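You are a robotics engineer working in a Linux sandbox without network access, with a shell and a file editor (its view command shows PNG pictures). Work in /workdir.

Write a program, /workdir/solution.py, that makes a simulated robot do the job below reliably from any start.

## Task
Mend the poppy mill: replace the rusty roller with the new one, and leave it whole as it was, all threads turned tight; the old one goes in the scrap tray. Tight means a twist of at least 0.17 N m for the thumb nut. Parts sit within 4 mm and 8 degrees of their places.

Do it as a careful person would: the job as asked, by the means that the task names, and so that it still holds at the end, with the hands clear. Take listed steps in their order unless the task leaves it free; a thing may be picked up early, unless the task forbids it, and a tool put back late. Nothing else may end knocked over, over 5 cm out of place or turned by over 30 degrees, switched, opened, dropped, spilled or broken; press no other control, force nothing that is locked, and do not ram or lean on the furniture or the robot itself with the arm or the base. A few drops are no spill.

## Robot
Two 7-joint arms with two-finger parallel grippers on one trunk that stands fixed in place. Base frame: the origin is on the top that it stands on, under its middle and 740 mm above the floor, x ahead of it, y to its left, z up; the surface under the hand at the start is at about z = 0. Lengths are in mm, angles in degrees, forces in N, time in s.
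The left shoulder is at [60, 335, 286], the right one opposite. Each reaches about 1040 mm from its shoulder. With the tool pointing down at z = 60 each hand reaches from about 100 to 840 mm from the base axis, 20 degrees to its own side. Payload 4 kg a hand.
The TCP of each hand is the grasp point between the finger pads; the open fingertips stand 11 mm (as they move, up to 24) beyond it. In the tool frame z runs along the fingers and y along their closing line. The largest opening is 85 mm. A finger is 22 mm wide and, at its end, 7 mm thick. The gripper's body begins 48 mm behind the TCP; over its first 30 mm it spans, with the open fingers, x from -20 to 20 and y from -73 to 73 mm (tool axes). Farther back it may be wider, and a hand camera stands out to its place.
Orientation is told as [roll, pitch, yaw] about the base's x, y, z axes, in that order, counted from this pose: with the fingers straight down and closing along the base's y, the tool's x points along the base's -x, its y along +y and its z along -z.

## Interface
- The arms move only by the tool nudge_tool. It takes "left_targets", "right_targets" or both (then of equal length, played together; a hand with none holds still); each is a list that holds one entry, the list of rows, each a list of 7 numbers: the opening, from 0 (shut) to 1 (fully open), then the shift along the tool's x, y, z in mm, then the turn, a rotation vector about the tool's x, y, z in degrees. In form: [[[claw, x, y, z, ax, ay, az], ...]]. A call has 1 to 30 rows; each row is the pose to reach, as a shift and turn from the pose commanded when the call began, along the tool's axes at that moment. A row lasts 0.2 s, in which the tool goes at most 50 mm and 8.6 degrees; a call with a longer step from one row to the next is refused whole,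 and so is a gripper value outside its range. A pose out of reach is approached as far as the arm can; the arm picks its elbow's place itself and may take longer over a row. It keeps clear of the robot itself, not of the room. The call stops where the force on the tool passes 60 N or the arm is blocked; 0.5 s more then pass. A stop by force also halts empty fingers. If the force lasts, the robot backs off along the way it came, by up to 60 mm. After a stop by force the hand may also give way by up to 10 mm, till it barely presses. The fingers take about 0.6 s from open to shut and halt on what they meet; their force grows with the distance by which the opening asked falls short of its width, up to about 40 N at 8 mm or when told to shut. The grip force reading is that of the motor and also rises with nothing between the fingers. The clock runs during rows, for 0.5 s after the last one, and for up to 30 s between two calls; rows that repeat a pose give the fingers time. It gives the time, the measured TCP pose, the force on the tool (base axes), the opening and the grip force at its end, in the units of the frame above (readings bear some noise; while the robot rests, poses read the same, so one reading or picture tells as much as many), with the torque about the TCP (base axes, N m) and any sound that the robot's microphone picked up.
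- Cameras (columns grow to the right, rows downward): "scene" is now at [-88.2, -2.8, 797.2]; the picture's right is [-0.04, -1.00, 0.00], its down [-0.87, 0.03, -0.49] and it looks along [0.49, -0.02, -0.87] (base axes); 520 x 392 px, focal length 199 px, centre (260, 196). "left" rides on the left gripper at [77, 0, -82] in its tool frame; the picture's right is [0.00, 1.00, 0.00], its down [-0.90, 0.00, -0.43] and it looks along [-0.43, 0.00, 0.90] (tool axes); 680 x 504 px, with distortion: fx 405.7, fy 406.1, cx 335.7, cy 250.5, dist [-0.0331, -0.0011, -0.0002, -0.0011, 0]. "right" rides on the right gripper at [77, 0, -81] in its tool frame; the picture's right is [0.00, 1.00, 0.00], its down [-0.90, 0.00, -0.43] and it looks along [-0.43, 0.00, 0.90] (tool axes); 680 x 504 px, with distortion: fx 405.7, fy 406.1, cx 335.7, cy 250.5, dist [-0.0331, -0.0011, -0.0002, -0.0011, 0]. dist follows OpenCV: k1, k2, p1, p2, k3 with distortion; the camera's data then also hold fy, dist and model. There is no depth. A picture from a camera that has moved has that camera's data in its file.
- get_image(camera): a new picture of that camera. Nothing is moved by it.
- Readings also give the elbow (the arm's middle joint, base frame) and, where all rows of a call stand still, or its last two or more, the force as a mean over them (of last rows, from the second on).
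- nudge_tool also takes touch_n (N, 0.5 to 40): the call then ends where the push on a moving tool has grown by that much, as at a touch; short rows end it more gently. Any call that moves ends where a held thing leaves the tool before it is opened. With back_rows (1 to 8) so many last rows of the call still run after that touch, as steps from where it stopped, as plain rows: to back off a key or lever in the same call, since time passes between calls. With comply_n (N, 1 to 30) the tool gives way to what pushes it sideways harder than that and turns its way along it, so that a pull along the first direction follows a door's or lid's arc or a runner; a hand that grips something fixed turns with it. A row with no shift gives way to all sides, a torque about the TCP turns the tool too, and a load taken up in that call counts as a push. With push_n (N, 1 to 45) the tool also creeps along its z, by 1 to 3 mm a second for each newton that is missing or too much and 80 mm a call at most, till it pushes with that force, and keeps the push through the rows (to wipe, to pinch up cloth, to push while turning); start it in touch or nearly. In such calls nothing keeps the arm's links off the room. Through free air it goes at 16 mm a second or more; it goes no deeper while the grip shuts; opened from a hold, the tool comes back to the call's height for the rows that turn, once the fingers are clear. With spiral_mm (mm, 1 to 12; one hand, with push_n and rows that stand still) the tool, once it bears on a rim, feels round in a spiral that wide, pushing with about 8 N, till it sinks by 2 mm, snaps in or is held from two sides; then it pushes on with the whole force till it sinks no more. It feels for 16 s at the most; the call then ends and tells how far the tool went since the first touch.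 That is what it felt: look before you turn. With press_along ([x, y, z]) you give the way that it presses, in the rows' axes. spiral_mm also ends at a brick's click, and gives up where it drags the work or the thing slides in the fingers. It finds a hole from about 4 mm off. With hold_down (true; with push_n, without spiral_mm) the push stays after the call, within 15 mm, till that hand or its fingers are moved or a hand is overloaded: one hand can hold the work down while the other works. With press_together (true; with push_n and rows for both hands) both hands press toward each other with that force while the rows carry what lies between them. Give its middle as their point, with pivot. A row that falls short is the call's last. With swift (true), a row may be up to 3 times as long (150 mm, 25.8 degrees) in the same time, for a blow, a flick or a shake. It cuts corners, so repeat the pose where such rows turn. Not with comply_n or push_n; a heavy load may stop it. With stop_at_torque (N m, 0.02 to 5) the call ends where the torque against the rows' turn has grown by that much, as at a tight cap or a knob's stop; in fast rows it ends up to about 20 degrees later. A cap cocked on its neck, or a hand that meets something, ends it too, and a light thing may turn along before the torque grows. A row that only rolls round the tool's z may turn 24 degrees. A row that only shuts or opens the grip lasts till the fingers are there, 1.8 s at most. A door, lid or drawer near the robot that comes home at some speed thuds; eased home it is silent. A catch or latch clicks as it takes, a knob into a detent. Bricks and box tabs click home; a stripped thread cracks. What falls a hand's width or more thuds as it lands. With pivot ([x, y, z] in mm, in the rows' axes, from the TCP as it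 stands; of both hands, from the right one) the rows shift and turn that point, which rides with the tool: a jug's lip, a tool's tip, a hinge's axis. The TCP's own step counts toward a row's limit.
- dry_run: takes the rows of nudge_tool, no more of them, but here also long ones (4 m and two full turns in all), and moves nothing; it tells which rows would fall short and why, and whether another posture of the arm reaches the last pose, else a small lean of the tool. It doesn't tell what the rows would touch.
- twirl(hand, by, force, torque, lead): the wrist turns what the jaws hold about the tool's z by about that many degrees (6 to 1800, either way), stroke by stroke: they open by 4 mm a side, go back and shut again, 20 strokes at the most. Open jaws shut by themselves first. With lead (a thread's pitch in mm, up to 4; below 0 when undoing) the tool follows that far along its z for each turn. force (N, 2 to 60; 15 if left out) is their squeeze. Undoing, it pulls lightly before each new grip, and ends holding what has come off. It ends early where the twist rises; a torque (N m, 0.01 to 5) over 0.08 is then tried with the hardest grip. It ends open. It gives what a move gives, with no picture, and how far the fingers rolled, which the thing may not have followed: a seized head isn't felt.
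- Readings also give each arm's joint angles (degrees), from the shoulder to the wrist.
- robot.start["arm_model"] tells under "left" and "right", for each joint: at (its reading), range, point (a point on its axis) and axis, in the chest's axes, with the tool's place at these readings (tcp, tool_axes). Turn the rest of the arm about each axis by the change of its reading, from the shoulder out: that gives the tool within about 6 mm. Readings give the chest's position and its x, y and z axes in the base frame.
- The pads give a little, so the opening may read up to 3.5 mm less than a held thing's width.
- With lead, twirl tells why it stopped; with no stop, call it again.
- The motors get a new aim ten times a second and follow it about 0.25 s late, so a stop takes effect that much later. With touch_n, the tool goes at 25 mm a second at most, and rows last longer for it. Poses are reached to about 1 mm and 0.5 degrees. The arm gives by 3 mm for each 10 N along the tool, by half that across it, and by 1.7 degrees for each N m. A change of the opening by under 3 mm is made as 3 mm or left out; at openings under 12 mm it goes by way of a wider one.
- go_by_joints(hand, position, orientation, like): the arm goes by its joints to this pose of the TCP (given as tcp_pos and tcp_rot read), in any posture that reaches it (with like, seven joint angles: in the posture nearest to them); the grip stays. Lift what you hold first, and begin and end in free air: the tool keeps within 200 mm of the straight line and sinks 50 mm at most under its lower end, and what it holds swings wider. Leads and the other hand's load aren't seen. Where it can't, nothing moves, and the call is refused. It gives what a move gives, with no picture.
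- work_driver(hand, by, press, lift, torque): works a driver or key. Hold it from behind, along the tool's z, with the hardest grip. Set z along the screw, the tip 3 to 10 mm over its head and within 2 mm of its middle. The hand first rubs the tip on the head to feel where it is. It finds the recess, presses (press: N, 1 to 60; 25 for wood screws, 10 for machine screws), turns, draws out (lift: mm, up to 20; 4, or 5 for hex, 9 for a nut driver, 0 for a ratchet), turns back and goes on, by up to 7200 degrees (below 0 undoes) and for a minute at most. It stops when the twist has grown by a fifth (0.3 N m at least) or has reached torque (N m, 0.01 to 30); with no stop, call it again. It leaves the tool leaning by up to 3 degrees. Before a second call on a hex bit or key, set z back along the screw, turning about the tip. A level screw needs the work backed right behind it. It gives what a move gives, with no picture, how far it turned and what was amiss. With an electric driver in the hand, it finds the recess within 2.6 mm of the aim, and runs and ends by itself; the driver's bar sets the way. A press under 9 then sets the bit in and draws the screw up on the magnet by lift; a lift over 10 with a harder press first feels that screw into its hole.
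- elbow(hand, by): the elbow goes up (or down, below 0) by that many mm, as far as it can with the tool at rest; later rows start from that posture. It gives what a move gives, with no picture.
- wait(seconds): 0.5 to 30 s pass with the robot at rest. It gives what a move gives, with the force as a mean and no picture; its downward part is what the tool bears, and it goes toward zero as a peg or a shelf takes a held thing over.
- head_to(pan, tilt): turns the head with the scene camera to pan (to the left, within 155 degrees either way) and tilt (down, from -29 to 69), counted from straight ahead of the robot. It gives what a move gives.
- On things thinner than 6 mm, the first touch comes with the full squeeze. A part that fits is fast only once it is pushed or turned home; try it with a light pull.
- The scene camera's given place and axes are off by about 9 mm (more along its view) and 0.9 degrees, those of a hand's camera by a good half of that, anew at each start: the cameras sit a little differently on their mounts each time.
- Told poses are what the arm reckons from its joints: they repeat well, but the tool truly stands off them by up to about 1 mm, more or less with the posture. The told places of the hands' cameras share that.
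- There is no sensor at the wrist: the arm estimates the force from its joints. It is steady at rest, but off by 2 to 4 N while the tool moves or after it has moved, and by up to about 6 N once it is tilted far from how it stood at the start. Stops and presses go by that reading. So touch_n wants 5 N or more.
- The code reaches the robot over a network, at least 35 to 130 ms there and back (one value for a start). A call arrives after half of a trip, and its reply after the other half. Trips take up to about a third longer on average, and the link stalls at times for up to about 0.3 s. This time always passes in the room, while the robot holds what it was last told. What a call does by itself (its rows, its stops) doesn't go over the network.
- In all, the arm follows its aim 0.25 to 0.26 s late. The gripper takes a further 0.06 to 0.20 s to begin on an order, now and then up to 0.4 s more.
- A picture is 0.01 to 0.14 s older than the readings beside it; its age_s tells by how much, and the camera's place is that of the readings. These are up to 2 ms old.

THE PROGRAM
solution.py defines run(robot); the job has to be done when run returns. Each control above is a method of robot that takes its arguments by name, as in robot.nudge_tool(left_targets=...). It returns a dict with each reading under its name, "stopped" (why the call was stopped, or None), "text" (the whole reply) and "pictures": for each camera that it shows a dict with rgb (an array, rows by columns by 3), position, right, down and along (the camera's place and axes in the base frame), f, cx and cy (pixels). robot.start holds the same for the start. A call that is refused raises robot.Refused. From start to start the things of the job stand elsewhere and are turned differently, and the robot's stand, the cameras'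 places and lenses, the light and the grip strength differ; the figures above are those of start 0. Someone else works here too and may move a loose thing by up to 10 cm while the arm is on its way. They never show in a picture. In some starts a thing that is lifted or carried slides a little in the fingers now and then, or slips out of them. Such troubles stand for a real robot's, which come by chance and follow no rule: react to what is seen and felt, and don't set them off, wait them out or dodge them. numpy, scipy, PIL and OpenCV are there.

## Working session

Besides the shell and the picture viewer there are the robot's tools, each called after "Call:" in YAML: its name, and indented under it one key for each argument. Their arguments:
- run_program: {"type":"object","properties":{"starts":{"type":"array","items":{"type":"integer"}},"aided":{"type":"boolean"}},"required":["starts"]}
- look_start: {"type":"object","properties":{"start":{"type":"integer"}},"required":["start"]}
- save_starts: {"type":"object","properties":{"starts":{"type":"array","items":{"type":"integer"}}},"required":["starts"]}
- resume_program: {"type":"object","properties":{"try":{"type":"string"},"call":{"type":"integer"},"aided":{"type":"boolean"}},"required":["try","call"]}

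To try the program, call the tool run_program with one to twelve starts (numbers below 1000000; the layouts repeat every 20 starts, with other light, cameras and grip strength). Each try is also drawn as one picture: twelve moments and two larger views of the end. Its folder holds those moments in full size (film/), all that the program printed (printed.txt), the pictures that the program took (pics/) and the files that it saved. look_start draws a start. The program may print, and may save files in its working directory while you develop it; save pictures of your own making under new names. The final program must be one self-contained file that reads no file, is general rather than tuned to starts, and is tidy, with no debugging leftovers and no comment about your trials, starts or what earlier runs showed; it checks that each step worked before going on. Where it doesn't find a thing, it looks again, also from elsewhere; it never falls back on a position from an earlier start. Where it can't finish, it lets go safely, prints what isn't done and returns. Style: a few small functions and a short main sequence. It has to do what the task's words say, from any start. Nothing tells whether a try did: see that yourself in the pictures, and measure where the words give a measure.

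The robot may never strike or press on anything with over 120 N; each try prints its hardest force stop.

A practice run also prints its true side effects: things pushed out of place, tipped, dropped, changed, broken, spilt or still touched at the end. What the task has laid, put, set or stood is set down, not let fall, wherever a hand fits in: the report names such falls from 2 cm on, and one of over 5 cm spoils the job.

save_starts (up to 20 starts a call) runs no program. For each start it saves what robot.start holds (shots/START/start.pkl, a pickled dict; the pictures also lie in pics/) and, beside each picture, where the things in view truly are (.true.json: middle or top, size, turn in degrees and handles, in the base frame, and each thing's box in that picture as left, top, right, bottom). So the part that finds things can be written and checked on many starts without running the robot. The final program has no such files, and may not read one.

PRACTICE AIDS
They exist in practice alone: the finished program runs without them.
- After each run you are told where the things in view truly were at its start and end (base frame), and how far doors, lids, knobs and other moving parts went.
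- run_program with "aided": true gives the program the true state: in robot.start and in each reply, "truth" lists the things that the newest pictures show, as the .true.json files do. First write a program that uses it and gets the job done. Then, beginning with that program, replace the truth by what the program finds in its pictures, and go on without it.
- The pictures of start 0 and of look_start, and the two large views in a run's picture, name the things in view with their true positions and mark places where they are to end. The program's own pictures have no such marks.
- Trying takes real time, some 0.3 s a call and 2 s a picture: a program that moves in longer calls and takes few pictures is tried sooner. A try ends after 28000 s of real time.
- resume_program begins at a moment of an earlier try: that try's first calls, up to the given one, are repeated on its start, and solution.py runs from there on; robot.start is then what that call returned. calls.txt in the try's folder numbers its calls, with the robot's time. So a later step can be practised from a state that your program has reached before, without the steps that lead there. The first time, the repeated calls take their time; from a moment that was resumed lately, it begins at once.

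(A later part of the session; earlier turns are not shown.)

```bash
cd /workdir; cat src/d_vision.py src/e_arm.py
```

```text
# ---------------------------------------------------------------- seeing

BINS = 8
FLAT, LEVEL, ASLANT = (5, 5, 0, 3, 0, 0), (5, 5, 5, 3, 0, 0), (5, 5, 5, 3, 5, 5)


class Shot:
    """A picture with its edges and colours.

    mount corrects the camera's told pose; screens are the shapes, with their poses, that may block the view.
    """

    def __init__(self, picture, mount, screens=()):
        self.picture, self.screens = picture, list(screens)
        self.told = np.eye(4)
        self.told[:3] = np.transpose([picture[key] for key in ("right", "down", "along", "position")])
        self.camera = self.told @ mount
        rgb = cv2.GaussianBlur(np.float32(picture["rgb"]) / 255, (0, 0), 0.9)
        self.size = np.array(rgb.shape[1::-1])
        self.find_edges(rgb)
        red, green, blue = cv2.GaussianBlur(rgb, (0, 0), 1.2).transpose(2, 0, 1) + 0.02
        masks = {"blue": blue > 1.45 * red, "grey": (blue > 0.66 * red) & (blue < 1.5 * red),
                 "warm": blue < 0.75 * red, "rust": green < 0.58 * red}
        self.colour_distance = {name: distance_to(mask) for name, mask in masks.items()}

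    @property
    def eye(self):
        return self.camera[:3, 3]

    def find_edges(self, rgb):
        lab = cv2.cvtColor(rgb ** 0.75, cv2.COLOR_RGB2Lab)
        self.gradient = [cv2.Sobel(lab, cv2.CV_32F, *axis) for axis in ((1, 0), (0, 1))]
        gx, gy = self.gradient
        angle = 0.5 * np.arctan2(2 * (gx * gy).sum(axis=2), (gx * gx - gy * gy).sum(axis=2))
        strength = np.sqrt((gx * gx + gy * gy).sum(axis=2))
        self.grain = np.median(strength) + 1
        scaled = np.minimum(100 * strength / self.grain, 20000)
        steps = np.int16(scaled * np.cos(angle)), np.int16(scaled * np.sin(angle))
        ways = [abs(wrap(angle * BINS / np.pi - way, BINS)) < 1 for way in range(BINS)]
        levels = [cv2.Canny(*steps, low, 1.5 * low, L2gradient=True) > 0 for low in (180, 450)]
        self.edge_distance = np.array([[distance_to(edges & way) for way in ways] for edges in levels])

    def project(self, points, camera=None):
        local = apply(inv(self.camera if camera is None else camera), points)
        depth = np.maximum(local[..., 2], 1)
        x, y = np.clip(local[..., 0] / depth, -2, 2), np.clip(local[..., 1] / depth, -2, 2)
        lens, r2 = self.picture, np.minimum(x * x + y * y, 4)
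        k1, k2, p1, p2, k3 = lens.get("dist", (0,) * 5)
        radial = 1 + r2 * (k1 + r2 * (k2 + r2 * k3)) + 2 * (p1 * y + p2 * x)
        return np.stack([lens["cx"] + lens["f"] * (x * radial + p2 * r2),
                         lens["cy"] + lens.get("fy", lens["f"]) * (y * radial + p1 * r2)], axis=-1)

    def inside(self, pixels):
        return ((pixels > 2) & (pixels < self.size - 3)).all(axis=-1)

    def shows(self, points):
        shown = self.inside(self.project(points))
        for shape, pose in self.screens:
            shown[shown] = ~shape.hides(pose, points[shown], self.eye, 1)
        return shown

    def cells(self, pixels):
        cells = np.clip(pixels + 0.5, 0, self.size - 1).astype(int)
        return cells[..., 1], cells[..., 0]

    def pixels_and_normals(self, points, directions):
        pixels = self.project(points)
        along = self.project(points + directions) - pixels
        return pixels, along[..., ::-1] * (1, -1) / (norm(along, axis=-1, keepdims=True) + 1e-9)

    def edge_score(self, points, directions, slack):
        """How near, from 0 to 1, each set of model points lies to edges that run their way."""
        pixels, normals = self.pixels_and_normals(points, directions)
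        way = np.rint(np.arctan2(normals[..., 1], normals[..., 0]) * BINS / np.pi).astype(int) % BINS
        rows, columns = self.cells(pixels)
        near = np.maximum(0, 1 - (np.float32(self.edge_distance[:, way, rows, columns]) / slack) ** 2).mean(axis=0)
        return np.where(self.inside(pixels), near, 0.25).mean(axis=-1)

    def colour_score(self, colour, points, slack):
        pixels = self.project(points)
        return ((self.colour_distance[colour][self.cells(pixels)] <= slack) & self.inside(pixels)).mean(axis=-1)

    def nearest_edges(self, pixels, normals, reach):
        """For each pixel, the offset along its normal to the likeliest edge, and a weight for that edge."""
        offsets = np.arange(-2 * reach - 1, 2 * reach + 2) / 2
        line = np.float32(pixels[:, None] + offsets[:, None] * normals[:, None])
        gx, gy = (cv2.remap(g, line, None, cv2.INTER_LINEAR) / self.grain for g in self.gradient)
        nx, ny = normals.T[:, :, None, None]
        across, along = norm(gx * nx + gy * ny, axis=2), norm(gx * ny - gy * nx, axis=2)
        before, here, after = across[:, :-2], across[:, 1:-1], across[:, 2:]
        peak = (here >= before) & (here > after) & (here > 1.3 * along[:, 1:-1])
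        weight = peak * np.clip((here - 1.2) / 2, 0, 1)
        offset = offsets[1:-1] + (after - before) / (4 * np.maximum(2 * here - before - after, 1e-6)) * peak
        best = np.arange(len(line)), (weight * here ** 0.3 * np.exp(-2 * (offset / reach) ** 2)).argmax(axis=1)
        return offset[best], weight[best]


def distance_to(mask):
    return np.float16(np.minimum(cv2.distanceTransform(np.uint8(~mask), cv2.DIST_L2, 3), 100))


class Fit:
    """A shape's pose drawn onto the edges of a shot, and the share of its outline that found one.

    freedom tells how far x, y, z, yaw, pitch and roll may be expected to differ from the guess.
    """

    def __init__(self, shot, shape, guess, freedom):
        self.shot, self.pose, self.support = shot, guess, 0.0
        change, freedom = np.zeros(6), np.where(np.arange(6) == shape.spin, 0, freedom)
        for reach in (5, 4, 3, 2):
            points, directions = shape.outline(self.pose, shot.eye)
            seen = shot.shows(apply(self.pose, points))
            if seen.sum() < max(25, 0.15 * len(seen)):
                return
            self.points, directions = points[seen], directions[seen] @ self.pose[:3, :3].T
            pixels, self.normals = shot.pixels_and_normals(apply(self.pose, self.points), directions)
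            offsets, self.weights = shot.nearest_edges(pixels, self.normals, reach)
            self.edges = pixels + offsets[:, None] * self.normals
            change = least_squares(lambda c: np.r_[self.misfit(guess @ frame(*c * freedom)), c], change).x
            self.pose = guess @ frame(*change * freedom)
        self.support = self.weights[abs(self.offsets(self.pose)) < 1.5].sum() / max(seen.sum(), 0.4 * len(seen))
        spots = apply(self.pose, np.reshape(shape.spots, (-1, 3)))
        spots = spots[shot.shows(spots)]
        if len(spots):
            self.support *= min(1, 0.4 + 1.5 * shot.colour_score(shape.colour, spots, 2))

    def offsets(self, pose, camera=None):
        return ((self.shot.project(apply(pose, self.points), camera) - self.edges) * self.normals).sum(axis=1)

    def misfit(self, pose, camera=None):
        offsets = self.offsets(pose, camera)
        return self.weights * offsets / (1 + offsets ** 2) ** 0.3


def grid(reach, step):
    """Shifts that fill a box of these half sizes."""
    axes = [np.arange(-(r // step), r // step + 1) * step for r in reach]
    return np.stack(np.meshgrid(*axes), axis=-1).reshape(-1, len(reach))


def best_shifts(shot, shape, pose, shifts, step, keep):
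    """The few shifts of the pose that match the shot best, as pairs of score and pose."""
    slack = 1.5 + step * shot.picture["f"] / norm(shot.eye - apply(pose, shape.points.mean(axis=0)))
    if shape.colour and len(shifts) > 1000:
        shifts = shifts[shot.colour_score(shape.colour, apply(pose, shape.spots) + shifts[:, None], slack / 2) > 0.4]
    points, directions = shape.outline(pose, shot.eye)
    points, directions = apply(pose, points), directions @ pose[:3, :3].T
    if abs(shifts).max(initial=0) < 25:
        seen = shot.shows(points)
        points, directions = points[seen], directions[seen]
    if len(points) < 15 or not len(shifts):
        return []
    for count, left in ((20, 400), (60, 60), (240, keep)):
        if len(shifts) > left or left == keep:
            some = np.linspace(0, len(points) - 1, min(count, len(points))).astype(int)
            scores = shot.edge_score(points[some] + shifts[:, None], directions[some], slack)
            order = np.argsort(-scores)[:left]
            shifts, scores = shifts[order], scores[order]
    return [(score, frame(*shift) @ pose) for score, shift in zip(scores, shifts)]


def search(shot, shape, guess, reach, turn, freedom=FLAT):
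    """The best fit within reach (x, y, z) of the guess and within a turn to either side."""
    def ranked(pose, shifts, step, turn, keep):
        angles = grid([turn], np.degrees(1.4 * step / shape.radius))[:, 0]
        found = [hit for angle in angles
                 for hit in best_shifts(shot, shape, pose @ frame(yaw=angle), shifts, step, keep)]
        return [pose for _, pose in sorted(found, key=lambda hit: -hit[0])]

    step = float(np.clip(max(reach) / 6, 1.5, np.clip(shape.radius / 13, 2, 15)))
    turn = 0 if shape.spin == YAW else turn
    seeds = []
    for pose in ranked(guess, grid(reach, step), step, turn, 20):
        if len(seeds) < (6 if max(reach) > 30 else 2) and all(gap(pose, seed) > 3 * step for seed in seeds):
            seeds.append(pose)
    fits = [Fit(shot, shape, guess, freedom)]
    for pose in seeds:
        fine = step
        while fine > 1.5:
            fine /= 2
            near = grid(np.minimum(reach, 3 * fine), fine)
            pose = (ranked(pose, near, fine, min(turn, np.degrees(3 * fine / shape.radius)), 1) or [pose])[0]
        fits.append(Fit(shot, shape, pose, freedom))
    return first_best(fits, 0.03)


def first_best(fits, margin):
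    return next(fit for fit in fits if all(other.support <= fit.support + margin for other in fits))


def match(shot, shape, guess, reach, turn, lift):
    """The best fit at the height of the guess; off that height, or aslant, only where it is clearly better."""
    fits = [search(shot, shape, guess, (reach, reach, 0), turn)]
    if lift:
        fits.append(search(shot, shape, fits[0].pose, (lift, lift, lift), 3, LEVEL))
        fits.append(Fit(shot, shape, fits[1].pose, ASLANT))
    return first_best(fits, 0.1)


def solve_mount(fits):
    """The camera's error on its mount, and the pose on the board, that suit these fits of one thing."""
    def pose(values):
        return frame(*values[6:8], BOARD_TOP, values[8])

    def misfit(values):
        mount = frame(*values[:6])
        return np.concatenate([values[:6] / (3, 3, 5, 0.4, 0.4, 0.4)]
                              + [fit.misfit(pose(values), fit.shot.told @ mount) for fit in fits])

    values = least_squares(misfit, np.r_[np.zeros(6), fits[0].pose[:2, 3], yaw_of(fits[0].pose)]).x
    return frame(*values[:6]), pose(values)


# ---------------------------------------------------------------- things and arms

class Thing:
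    """Something on the table. Its place is counted from what carries it: the mill, an arm or nothing."""

    def __init__(self, name, shape, place, carrier=None, lost=False):
        self.name, self.shape, self.place, self.carrier, self.lost = name, shape, place, carrier, lost
        self.seat = place if carrier else None
        self.turns = 0

    @property
    def pose(self):
        return self.carrier.pose @ self.place if self.carrier else self.place

    def note(self, pose, carrier):
        self.place, self.carrier = inv(carrier.pose) @ pose if carrier else pose, carrier

    def points(self):
        return apply(self.pose, self.shape.points)


class Arm:
    def __init__(self, robot, name, things):
        self.robot, self.name, self.things = robot, name, things
        self.side = 1 if name == "left" else -1
        self.shoulder = np.array([60, 335 * self.side, 286])
        self.home = frame(320, 570 * self.side, 300, 180 + 40 * self.side)
        self.mount, self.asked = np.eye(4), 85
        self.read(robot.start)

    @property
    def load(self):
        return next((thing for thing in self.things if thing.carrier is self), None)

    def read(self, reply):
        self.pose = frame(*reply[self.name + "_tcp_pos"], *reply[self.name + "_tcp_rot"][::-1])
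        self.opening = reply[self.name + "_opening"]
        part = self.load
        if part and (not self.holds(part) or "left the tool" in reply["text"]):
            part.note(part.pose, None)
            part.lost = True
            raise Trouble("it slipped out of the fingers")
        return reply

    def holds(self, part):
        return abs(self.opening - part.shape.width) < 4.5

    def play(self, rows, **options):
        """Run rows of shifts and turns; tell why they stopped early, if they did."""
        rows = [[self.asked / 85, *map(float, row)] for row in rows]
        stopped = self.read(self.robot.nudge_tool(**{self.name + "_targets": [rows]}, **options))["stopped"]
        if stopped and not options:
            raise Trouble(stopped)
        return stopped

    def open_to(self, opening):
        if opening != self.asked:
            self.asked = opening
            self.play([np.zeros(6)])

    def move(self, target, step=45, **options):
        way = np.r_[(inv(self.pose) @ target)[:3, 3], turn_between(self.pose, target)] * (-1, 1, -1, -1, 1, -1)
        count = min(29, 1 + int(max(norm(way[:3]) / step, norm(way[3:]) / 8)))
        stopped = self.play([way * min(1, k / count) for k in range(1, count + 2)], **options)
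        if not options and gap(self.pose, target) > 6:
            raise Trouble(f"the {self.name} arm fell short")
        return stopped

    def settle(self, target):
        for _ in range(3):
            if gap(self.pose, target) > 0.6 or norm(turn_between(self.pose, target)) > 0.5:
                self.move(target)

    def roll(self, opening, angle, depth=0.0):
        """Set the fingers, then roll clockwise about them while going that much deeper."""
        self.asked = opening
        self.play(np.linspace(np.zeros(6), (0, 0, depth, 0, 0, angle), 2 + int(abs(angle) / 23.5)))

    def bearing(self, point):
        return np.degrees(np.arctan2(point[1] - self.shoulder[1], point[0] - self.shoulder[0]))

    def posture(self, hand):
        """The wrist's distance and bearing from the shoulder, and its roll from the middle of its range."""
        wrist = apply(hand, (0, 0, 310))
        return norm(wrist - self.shoulder), self.bearing(wrist), wrap(yaw_of(hand) - self.bearing(wrist) - 180)

    def strain(self, hand):
        distance, _, twist = self.posture(hand)
        return max(0, 285 - distance, distance - 630) / 15 + (twist / 90) ** 2

    def swing(self, target):
        _, bearing, twist = self.posture(target)
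        like = np.array([-self.side * bearing, 20, 0, 105, 0, 55, -self.side * twist])
        angles = Rotation.from_matrix(target[:3, :3]).as_euler("xyz", degrees=True)
        self.read(self.robot.go_by_joints(hand=self.name, position=target[:3, 3].tolist(),
                                          orientation=angles.tolist(), like=like.tolist()))
        if gap(self.pose, target) > 6:
            raise Trouble(f"the {self.name} arm was held up")

    def travel(self, target):
        """Go up, across and down. Unless the way is short, it leads over the top of everything."""
        far = norm((target - self.pose)[:2, 3]) > 25 or norm(turn_between(self.pose, target)) > 20
        top = max(thing.points()[:, 2].max() for thing in self.things if thing is not self.load)
        hang = self.load.shape.grip + self.load.shape.foot if self.load else 25
        height = max(target[2, 3], top + hang + 25 if far else 0)
        if self.pose[2, 3] < height - 5:
            self.move(at_height(self.pose, height))
        if far:
            self.swing(at_height(target, height))
        if gap(self.pose, target) > 2:
            self.move(target)

    def viewpoint(self, point):
        way = frame(*self.shoulder[:2], 280, self.bearing(point))
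        out = np.clip(norm(point[:2] - self.shoulder[:2]) + 30, 300, 570)
        return way @ frame(out, 120 if self.load else 0, yaw=180)

    def look(self, hidden=()):
        """A new shot, in which all things but these may block the view."""
        screens = [(thing.shape, thing.pose) for thing in self.things
                   if not (thing in hidden or thing.lost or thing.shape in (BOARD, TRAY))]
        picture = self.robot.get_image(camera=self.name)["pictures"][self.name]
        return Shot(picture, self.mount, screens + [(gripper(self.opening), self.pose)])
```

```bash
cd /workdir; cat src/f_job.py; cat dev/trace.py
```

```text
# ---------------------------------------------------------------- finding

def overview(robot):
    """The rough poses of the board and of the tray at its one end, from the head's camera."""
    for pan in (0, -25, 25):
        robot.head_to(pan=pan, tilt=60)
        shot = Shot(robot.get_image(camera="scene")["pictures"]["scene"], np.eye(4))
        tray = search(shot, TRAY, frame(350, 0, BOARD_TOP), (250, 600, 0), 90)
        ends = [tray.pose @ frame(yaw=yaw) @ frame(-250, 0, -BOARD_TOP) for yaw in (0, 180)]
        board = first_best([search(shot, BOARD, guess, (80, 80, 30), 5, LEVEL) for guess in ends], 0)
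        if tray.support > TRAY.needed and board.support > BOARD.needed:
            return at_height(board.pose, 0), tray.pose
    raise Trouble("the board and the tray are not in sight")


class Bench:
    """The arms, and what is known of the things on the table."""

    def __init__(self, robot):
        board, tray = overview(robot)
        self.board, self.tray = Thing("board", BOARD, board), Thing("tray", TRAY, tray)
        self.mill = mill = Thing("mill", STAND, raised(board, BOARD_TOP))
        self.hopper = Thing("hopper", HOPPER, frame(z=83), mill)
        self.bridge = Thing("bridge", BRIDGE, frame(z=68), mill)
        self.nuts = [Thing("thumb nut", NUT, frame(side * STUD_X, 0, 92), mill) for side in SIDES]
        self.old_roller, self.crank_roller = (
            Thing(name, shape, frame(0, side * 17.5, 62, side * 90, 10), mill)
            for name, shape, side in (("rusty roller", RUSTY_ROLLER, -1), ("crank roller", STEEL_ROLLER, 1)))
        self.new_roller = Thing("new roller", STEEL_ROLLER, board @ frame(-235, 0, 31), lost=True)
        self.things = [self.board, self.tray, mill, self.hopper, self.bridge, *self.nuts,
                       self.old_roller, self.crank_roller, self.new_roller]
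        self.arms = [Arm(robot, name, self.things) for name in ("left", "right")]

    def parts_on(self, thing):
        return [part for part in self.things if part.carrier is thing]

    def make_room(self, arm):
        for other in self.arms:
            if other is not arm:
                other.travel(other.home)


def check(bench, arm, thing, reach=10):
    """Correct a thing's pose from where the hand is now; the thing counts as lost if it is not there."""
    parts = bench.parts_on(thing)
    fit = match(arm.look([thing, *parts]), thing.shape.carrying(parts), thing.pose, reach, 6,
                8 if thing.shape.grip else 0)
    if fit.support < thing.shape.needed or gap(fit.pose, thing.pose) > 1.5 * reach:
        thing.lost = True
        bench.mill.lost |= thing.carrier is bench.mill
        raise Trouble(f"the {thing.name} is not where it was")
    thing.note(fit.pose, thing.carrier)


def find(bench, arm, thing):
    """Look for a thing from above where it was last, then from other places over the board."""
    parts = bench.parts_on(thing)
    shape, last = thing.shape.carrying(parts), thing.pose[:3, 3]
    others = apply(bench.board.pose, [(x, y, 0) for x in (-280, 0, 280) for y in (-80, 80)])
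    support, pose = 0, None
    for spot in [last, *sorted(others, key=lambda point: norm(point - last))]:
        arm.travel(arm.viewpoint(spot))
        shot = arm.look([thing, *parts])
        guesses = [(frame(*spot[:2], BOARD_TOP + shape.foot, yaw_of(thing.pose)), 170, 90)]
        if thing.seat is not None:
            guesses.insert(0, (bench.mill.pose @ thing.seat, 12, 10))
        fit = first_best([match(shot, shape, *guess, 20) for guess in guesses], 0.05)
        if fit.support > support:
            support, pose = fit.support, fit.pose
        if support > shape.needed + 0.15:
            break
    if support < shape.needed:
        raise Trouble(f"the {thing.name} is not to be found")
    seated = thing.seat is not None and gap(pose, bench.mill.pose @ thing.seat) < 9
    thing.note(pose, bench.mill if seated else None)
    thing.lost = False


def calibrate(bench, arm):
    """Learn how the hand's camera sits on its mount, from views of the whole mill from several sides."""
    bench.make_room(arm)
    mill, parts = bench.mill, bench.parts_on(bench.mill)
    find(bench, arm, mill)
    shape, fits = STAND.carrying(parts), []
    over = frame(*mill.pose[:2, 3], 235, arm.bearing(mill.pose[:2, 3]) + 180)
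    for view in (frame(0, 110, 40), frame(0, -110, 40), frame(yaw=-90), frame(yaw=90)):
        arm.travel(over @ view)
        fits.append(search(arm.look([mill, *parts]), shape, mill.pose, (24, 24, 12), 3, LEVEL))
    shots = [fit.shot for fit in fits]
    for _ in range(4):
        fits = [fit for fit in fits if fit.support > shape.needed]
        if len(fits) < 3:
            raise Trouble(f"the {arm.name} camera does not show the mill clearly")
        arm.mount, mill.place = solve_mount(fits)
        for shot in shots:
            shot.camera = shot.told @ arm.mount
        fits = [Fit(shot, shape, mill.pose, ASLANT) for shot in shots]


def survey(bench):
    """Find everything. Returns the arm on the tray's side, which does most of the work."""
    main, helper = sorted(bench.arms, key=lambda arm: gap(arm.home, bench.tray.pose))
    calibrate(bench, helper)
    find(bench, helper, bench.new_roller)
    calibrate(bench, main)
    find(bench, main, bench.tray)
    bench.board.place = search(main.look(), BOARD, bench.board.pose, (40, 40, 0), 3).pose
    return main


def spot_rust(bench, arm):
    """See which of the two rollers in the open mill is the rusty one."""
    arm.travel(arm.viewpoint(bench.mill.pose[:3, 3]))
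    shot, old, crank = arm.look(), bench.old_roller, bench.crank_roller

    def rustiness(seat):
        points = apply(bench.mill.pose @ seat, grid((8, 16, 0), 2))
        return shot.colour_score("rust", points, 0) - shot.colour_score("grey", points, 0)

    crank.seat, old.seat = crank.place, old.place = sorted((crank.seat, old.seat), key=rustiness)


# ---------------------------------------------------------------- choosing

def awkwardness(bench, arm, part, hand):
    """How hard this hand pose is on the arm, and how close it comes to other things."""
    points = apply(hand, np.vstack([gripper(part.shape.opening).points, HAND_BODY.points])[::2])
    rooms = [thing.shape.distance(thing.pose, points).min() for thing in bench.things if thing is not part]
    return arm.strain(hand) + sum(max(0, 8 - room) for room in rooms) / 4


def handiest(bench, arm, part, pose, hold):
    """Of the turns that leave the part as good as it is, the one that suits the arm best, with its cost."""
    yaws = range(0, 360, 30 if part.shape.spin == YAW else 180)
    leans = (0, -15, 15) if part.shape.spin == PITCH else (0,)
    cost, yaw, lean = min((awkwardness(bench, arm, part, pose @ frame(yaw=yaw, pitch=lean) @ inv(hold))
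                           + 0.3 * bool(yaw) + 1.5 * bool(lean), yaw, lean) for yaw in yaws for lean in leans)
    return cost, frame(yaw=yaw, pitch=lean)


def free_spot(bench, arm, part):
    """A place on the board for the part: in easy reach, with room for the hand, and near the tray."""
    local, board = grid((350, 110, 0), 10), bench.board.pose
    spots, outline = apply(board, local)[:, :2], part.shape.points[:, :2] @ board[:2, :2].T
    rooms = [norm(spots - each.shoulder[:2], axis=1) - 280 for each in bench.arms]
    rooms.append(600 - norm(spots - arm.shoulder[:2], axis=1))
    for thing in bench.things:
        points = thing.points()
        points = points[points[:, 2] > BOARD_TOP + 3]
        if thing is not part and len(points) > 3:
            sides = ConvexHull(points[:, :2], qhull_options="QJ").equations.T
            gaps = spots @ sides[:2] + sides[2] + (outline @ sides[:2]).min(axis=0)
            rooms.append(gaps.max(axis=1) - 15 - 0.4 * (points[:, 2].max() - BOARD_TOP))
    best = np.argmax(np.min(rooms, axis=0, initial=15) - norm(spots - bench.tray.pose[:2, 3], axis=1) / 30)
    pose = board @ frame(*local[best, :2], BOARD_TOP + part.shape.foot)
    return pose @ handiest(bench, arm, part, pose, part.place)[1]


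# ---------------------------------------------------------------- threads

STROKE = 230


def wind_up(arm, nut, way):
    """Roll the open hand back for a stroke, and centre it on the nut."""
    arm.roll(NUT.opening, arm.posture(arm.pose)[2] - way * STROKE / 2)
    arm.move(frame(*apply(nut.pose, (0, 0, NUT.grip)), yaw_of(arm.pose)))


def unscrew(arm, nut):
    """Turn the nut back, stroke by stroke, until it follows a light pull."""
    for _ in range(16):
        wind_up(arm, nut, -1)
        arm.roll(0, -STROKE, -LEAD * STROKE / 360)
        if not arm.holds(nut):
            raise Trouble("the fingers missed it")
        before = arm.pose
        arm.move(raised(before, 3))
        if arm.pose[2, 3] > before[2, 3] + 1.8:
            nut.place = raised(nut.place, 3)
            return
        nut.turns += STROKE / 360
        nut.place = at_height(nut.place, nut.seat[2, 3] + min(THREAD, LEAD * nut.turns))
    raise Trouble("it does not come off its thread")


def screw_down(bench, arm, nut):
    """Run the nut most of the way down with a grip too light to strip it, then tighten it by feel."""
    reach_round(bench, arm, nut)
    while nut.turns > 1:
        wind_up(arm, nut, 1)
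        arm.roll(NUT.width - 3, STROKE, LEAD * STROKE / 360 + 0.6)
        nut.turns -= STROKE / 360
        nut.place = at_height(nut.place, nut.seat[2, 3] + min(THREAD, LEAD * nut.turns))
    for _ in range(5):
        wind_up(arm, nut, 0.7)
        reply = arm.read(arm.robot.twirl(hand=arm.name, by=720, force=20, torque=0.4, lead=LEAD))
        if "torque asked for" in reply["text"]:
            nut.turns, nut.place = 0, at_height(nut.place, nut.seat[2, 3])
            return
    raise Trouble("it does not get tight")


# ---------------------------------------------------------------- handling

def reach_round(bench, arm, part):
    """Bring the open fingers down on both sides of the part, looking on the way."""
    hold = frame(z=-part.shape.grip)
    turn = handiest(bench, arm, part, part.pose, hold)[1]
    part.place = part.place @ turn
    if part.seat is not None:
        part.seat = part.seat @ frame(yaw=yaw_of(turn))
    arm.travel(raised(part.pose @ inv(hold), 50))
    arm.open_to(part.shape.opening)
    if part.carrier:
        check(bench, arm, part.carrier)
    check(bench, arm, part)
    arm.settle(raised(part.pose @ inv(hold), 30))
    if arm.move(part.pose @ inv(hold), step=5, touch_n=10):
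        part.lost = True
        raise Trouble("the fingers met something on the way down")
    check(bench, arm, part, 3)
    arm.settle(part.pose @ inv(hold))


def pick(bench, arm, part):
    reach_round(bench, arm, part)
    if part.shape is NUT and part.carrier:
        unscrew(arm, part)
    arm.open_to(0)
    start, hold = arm.pose, inv(arm.pose) @ part.pose
    if not arm.holds(part) or arm.move(raised(start, 28), step=4, touch_n=15) or not arm.holds(part):
        if arm.holds(part):
            arm.move(start, step=3, touch_n=8)
        part.lost = True
        raise Trouble("it did not come up with the hand")
    part.note(arm.pose @ frame(hold[0, 3], 0, hold[2, 3]), arm)


def lower(arm, part, goal):
    """Lower the held part to the goal, until it touches."""
    hand = goal @ inv(part.place)
    arm.settle(raised(hand, 28))
    arm.move(raised(hand, -5), step=1.7, touch_n=6)


def let_go(arm, part, carrier=None):
    part.note(part.pose, carrier)
    arm.open_to(part.shape.opening)
    arm.move(raised(arm.pose, 50))


def set_down(bench, arm, part, goal):
    arm.travel(raised(goal @ inv(part.place), 35))
    check(bench, arm, part, 6)
    for _ in range(2):
        lower(arm, part, goal)
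        if part.pose[2, 3] < goal[2, 3] + 5:
            let_go(arm, part)
            return check(bench, arm, part, 15)
    raise Trouble("something is in the way")


def park(bench, arm, part):
    set_down(bench, arm, part, free_spot(bench, arm, part))


def scrap(bench, arm, part):
    place = frame(z=TRAY_FLOOR + part.shape.foot, yaw=90)
    place = place @ handiest(bench, arm, part, bench.tray.pose @ place, part.place)[1]
    arm.travel(raised(bench.tray.pose @ place @ inv(part.place), 80))
    check(bench, arm, bench.tray)
    set_down(bench, arm, part, bench.tray.pose @ place)
    bench.new_roller.seat = part.seat


def install(bench, arm, part):
    """Put the held part into its seat on the mill, feeling for the way in if it rests too high."""
    mill = bench.mill
    part.seat = part.seat @ handiest(bench, arm, part, mill.pose @ part.seat, part.place)[1]
    seat = raised(part.seat, THREAD if part.shape is NUT else 0)
    arm.travel(raised(mill.pose @ seat @ inv(part.place), 55))
    check(bench, arm, part, 6)
    check(bench, arm, mill, 4)
    goal = mill.pose @ seat
    lower(arm, part, goal)
    if part.pose[2, 3] > goal[2, 3] + 2:
        arm.play(np.zeros((3, 6)), push_n=8, spiral_mm=4)
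    if part.pose[2, 3] > goal[2, 3] + 3:
        arm.move(raised(arm.pose, 30))
        mill.lost = True
        raise Trouble("it does not go into its seat")
    let_go(arm, part, mill)
    if part.shape is NUT:
        screw_down(bench, arm, part)
        let_go(arm, part, mill)
    check(bench, arm, mill)
    check(bench, arm, part)
    if gap(part.place, part.seat) > 3:
        raise Trouble("it does not sit in its place")
    part.place = part.seat


def carry(bench, arms, part, deliver):
    """Pick the part up with the handiest of these arms and deliver it. After a mishap, look round and try again."""
    arm = min(arms, key=lambda arm: handiest(bench, arm, part, part.pose, frame(z=-part.shape.grip))[0])
    for _ in range(6):
        try:
            bench.make_room(arm)
            for thing in bench.things:
                if thing.lost and thing is not arm.load:
                    find(bench, arm, thing)
            if not arm.load:
                pick(bench, arm, part)
            return deliver(bench, arm, part)
        except (Trouble, arm.robot.Refused) as trouble:
            print(f"The {part.name}: {trouble}")
            if not arm.load:
                arm.open_to(max(arm.asked, part.shape.opening))
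    raise Trouble(f"too many mishaps with the {part.name}")


def withdraw(bench):
    """Set down whatever is still held, and take the hands away."""
    for arm in sorted(bench.arms, key=lambda arm: not arm.load):
        try:
            if arm.load:
                part, goal = arm.load, free_spot(bench, arm, arm.load)
                arm.travel(raised(goal @ inv(part.place), 35))
                lower(arm, part, goal)
                let_go(arm, part)
            arm.travel(arm.home)
        except (Trouble, arm.robot.Refused) as trouble:
            print(f"The {arm.name} arm could not withdraw: {trouble}")


def run(robot):
    bench, steps = None, []
    try:
        bench = Bench(robot)
        main = survey(bench)
        covers = [bench.hopper, *bench.nuts, bench.bridge]
        steps = ([(park, part) for part in covers] + [(scrap, bench.old_roller), (install, bench.new_roller)]
                 + [(install, part) for part in reversed(covers)])
        while steps:
            deliver, part = steps[0]
            if deliver is scrap:
                spot_rust(bench, main)
            carry(bench, bench.arms if part is bench.new_roller else [main], part, deliver)
            steps.pop(0)
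        print("The mill is mended, and the rusty roller is in the scrap tray.")
    except (Trouble, robot.Refused) as trouble:
        undone = ", ".join(f"{deliver.__name__} the {part.name}" for deliver, part in steps)
        print(f"Stopped: {trouble}. Not done: {undone or 'the whole job'}.")
    if bench:
        withdraw(bench)


# ================= dev trace =================
import time as _time, pickle as _pickle, traceback as _tb
_LOG=open('log.txt','w'); _T0=_time.time(); _N=[0,0]; _LIMIT=3300; _real_print=print; _B=[None]
def _log(*a): _real_print(*a,file=_LOG,flush=True)
def print(*a): _log('PRINT',*a); _real_print(*a)
def _f(v,n=1): return ' '.join(('%.*f'%(n,x)) for x in np.ravel(v))
def _six(T): return np.r_[T[:3,3],Rotation.from_matrix(T[:3,:3]).as_euler('xyz',degrees=True)[::-1]]
class _Robot:
    def __init__(s,r): s.r=r; s.start=r.start; s.Refused=r.Refused; s.truth=None
    def __getattr__(s,name):
        def call(**kw):
            if _time.time()-_T0>_LIMIT: raise SystemExit('real time budget')
            _N[0]+=1
            try: r=getattr(s.r,name)(**kw)
            except s.Refused as e: _log('#%d REFUSED'%_N[0],name,e); raise
            if name=='get_image': s.truth=r.get('truth'); return r
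            h=kw.get('hand') or ('left' if 'left_targets' in kw else 'right'); rows=kw.get(h+'_targets')
            what=name[:5] if not rows else 'n%d[%s]%s'%(len(rows[0]),_f(rows[0][-1]),''.join(k[0] for k in kw if 'targets' not in k))
            extra=[l[:110] for l in r['text'].split('\n') if not l.startswith(('left_','right_','chest','head','time_s','truth')) and 'joints allow' not in l]
            _log('#%d t%.0f'%(_N[0],r['time_s']),h[0],what,'>',_f(r[h+'_tcp_pos']),'|',_f(r[h+'_tcp_rot']),'o',r[h+'_opening'],'F',_f(r[h+'_wrist_force'],0),'J',_f(r[h+'_joint angles'],0),*extra)
            return r
        return call
_look=Arm.look
def _look2(self,hidden=()):
    shot=_look(self,hidden); _N[1]+=1
    _pickle.dump(dict(shot.picture,rgb=cv2.imencode('.jpg',shot.picture['rgb'][...,::-1],[1,97,7,0x111111])[1],mount=self.mount,hand=self.pose,opening=self.opening,truth=self.robot.truth,name=self.name,
        things=[(t.name,t.pose,t in hidden,t.lost,t.carrier and t.carrier.name) for t in self.things]),open('s%03d.pkl'%_N[1],'wb'))
    return shot
Arm.look=_look2
_TN={'mill':('poppy mill stand',51.7),'bridge':('bearing bridge',12),'thumb nut':('thumb nut',8.6),'hopper':('poppy hopper',43.7),'new roller':('roller',0),'rusty roller':('rusty roller',0),'tray':('scrap tray',11)}
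_LAST=[None]; _first=first_best
def first_best(fits,margin):
    b=_first(fits,margin)
    if margin==0.1: _LAST[0]='/'.join('%.2f%s'%(f.support,'*'*(f is b)) for f in fits); _LAST.append(_LAST[0])
    return b
def _seen(fn):
    def g(bench,arm,thing,*a):
        before=thing.pose; del _LAST[1:]; t0=_time.process_time()
        try: return fn(bench,arm,thing,*a)
        finally:
            n,dz=_TN[thing.name]; c=apply(thing.pose,(0,0,dz)); T=[t for t in arm.robot.truth or [] if t['name']==n and 'centre' in t]
            e=min(((c-t['centre'])@arm.pose[:3,:3] for t in T),key=norm,default=None)
            _log('  ',fn.__name__.upper(),thing.name,'s%d'%_N[1],*_LAST[1:],'at',_f(_six(thing.pose)),'moved',_f(_six(inv(before)@thing.pose)[:4]),'' if e is None else 'ERR '+_f(e),'cpu%.1f'%(_time.process_time()-t0))
    return g
check=_seen(check); find=_seen(find)
def _stage(fn):
    def g(bench,arm,*a):
        _log('==',fn.__name__,*[x.name for x in a if hasattr(x,'name')],'rt%d'%(_time.time()-_T0))
        _pickle.dump(dict(call=_N[0],things=[(t.place,t.seat,t.turns,t.lost,t.carrier and t.carrier.name) for t in bench.things],arms=[(x.mount,x.asked) for x in bench.arms]),open('state%04d.pkl'%_N[0],'wb'))
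        r=fn(bench,arm,*a)
        if fn.__name__=='calibrate': _log('   MOUNT',_f(_six(arm.mount),2),'mill',_f(_six(bench.mill.pose)))
        return r
    g.__name__=fn.__name__; return g
calibrate,pick,park,scrap,install,screw_down=map(_stage,(calibrate,pick,park,scrap,install,screw_down))
_run=run
def run(robot):
    try: _run(_Robot(robot))
    except BaseException: print(_tb.format_exc()[-900:])
    _log('END rt%d cpu%d'%(_time.time()-_T0,_time.process_time()))
```

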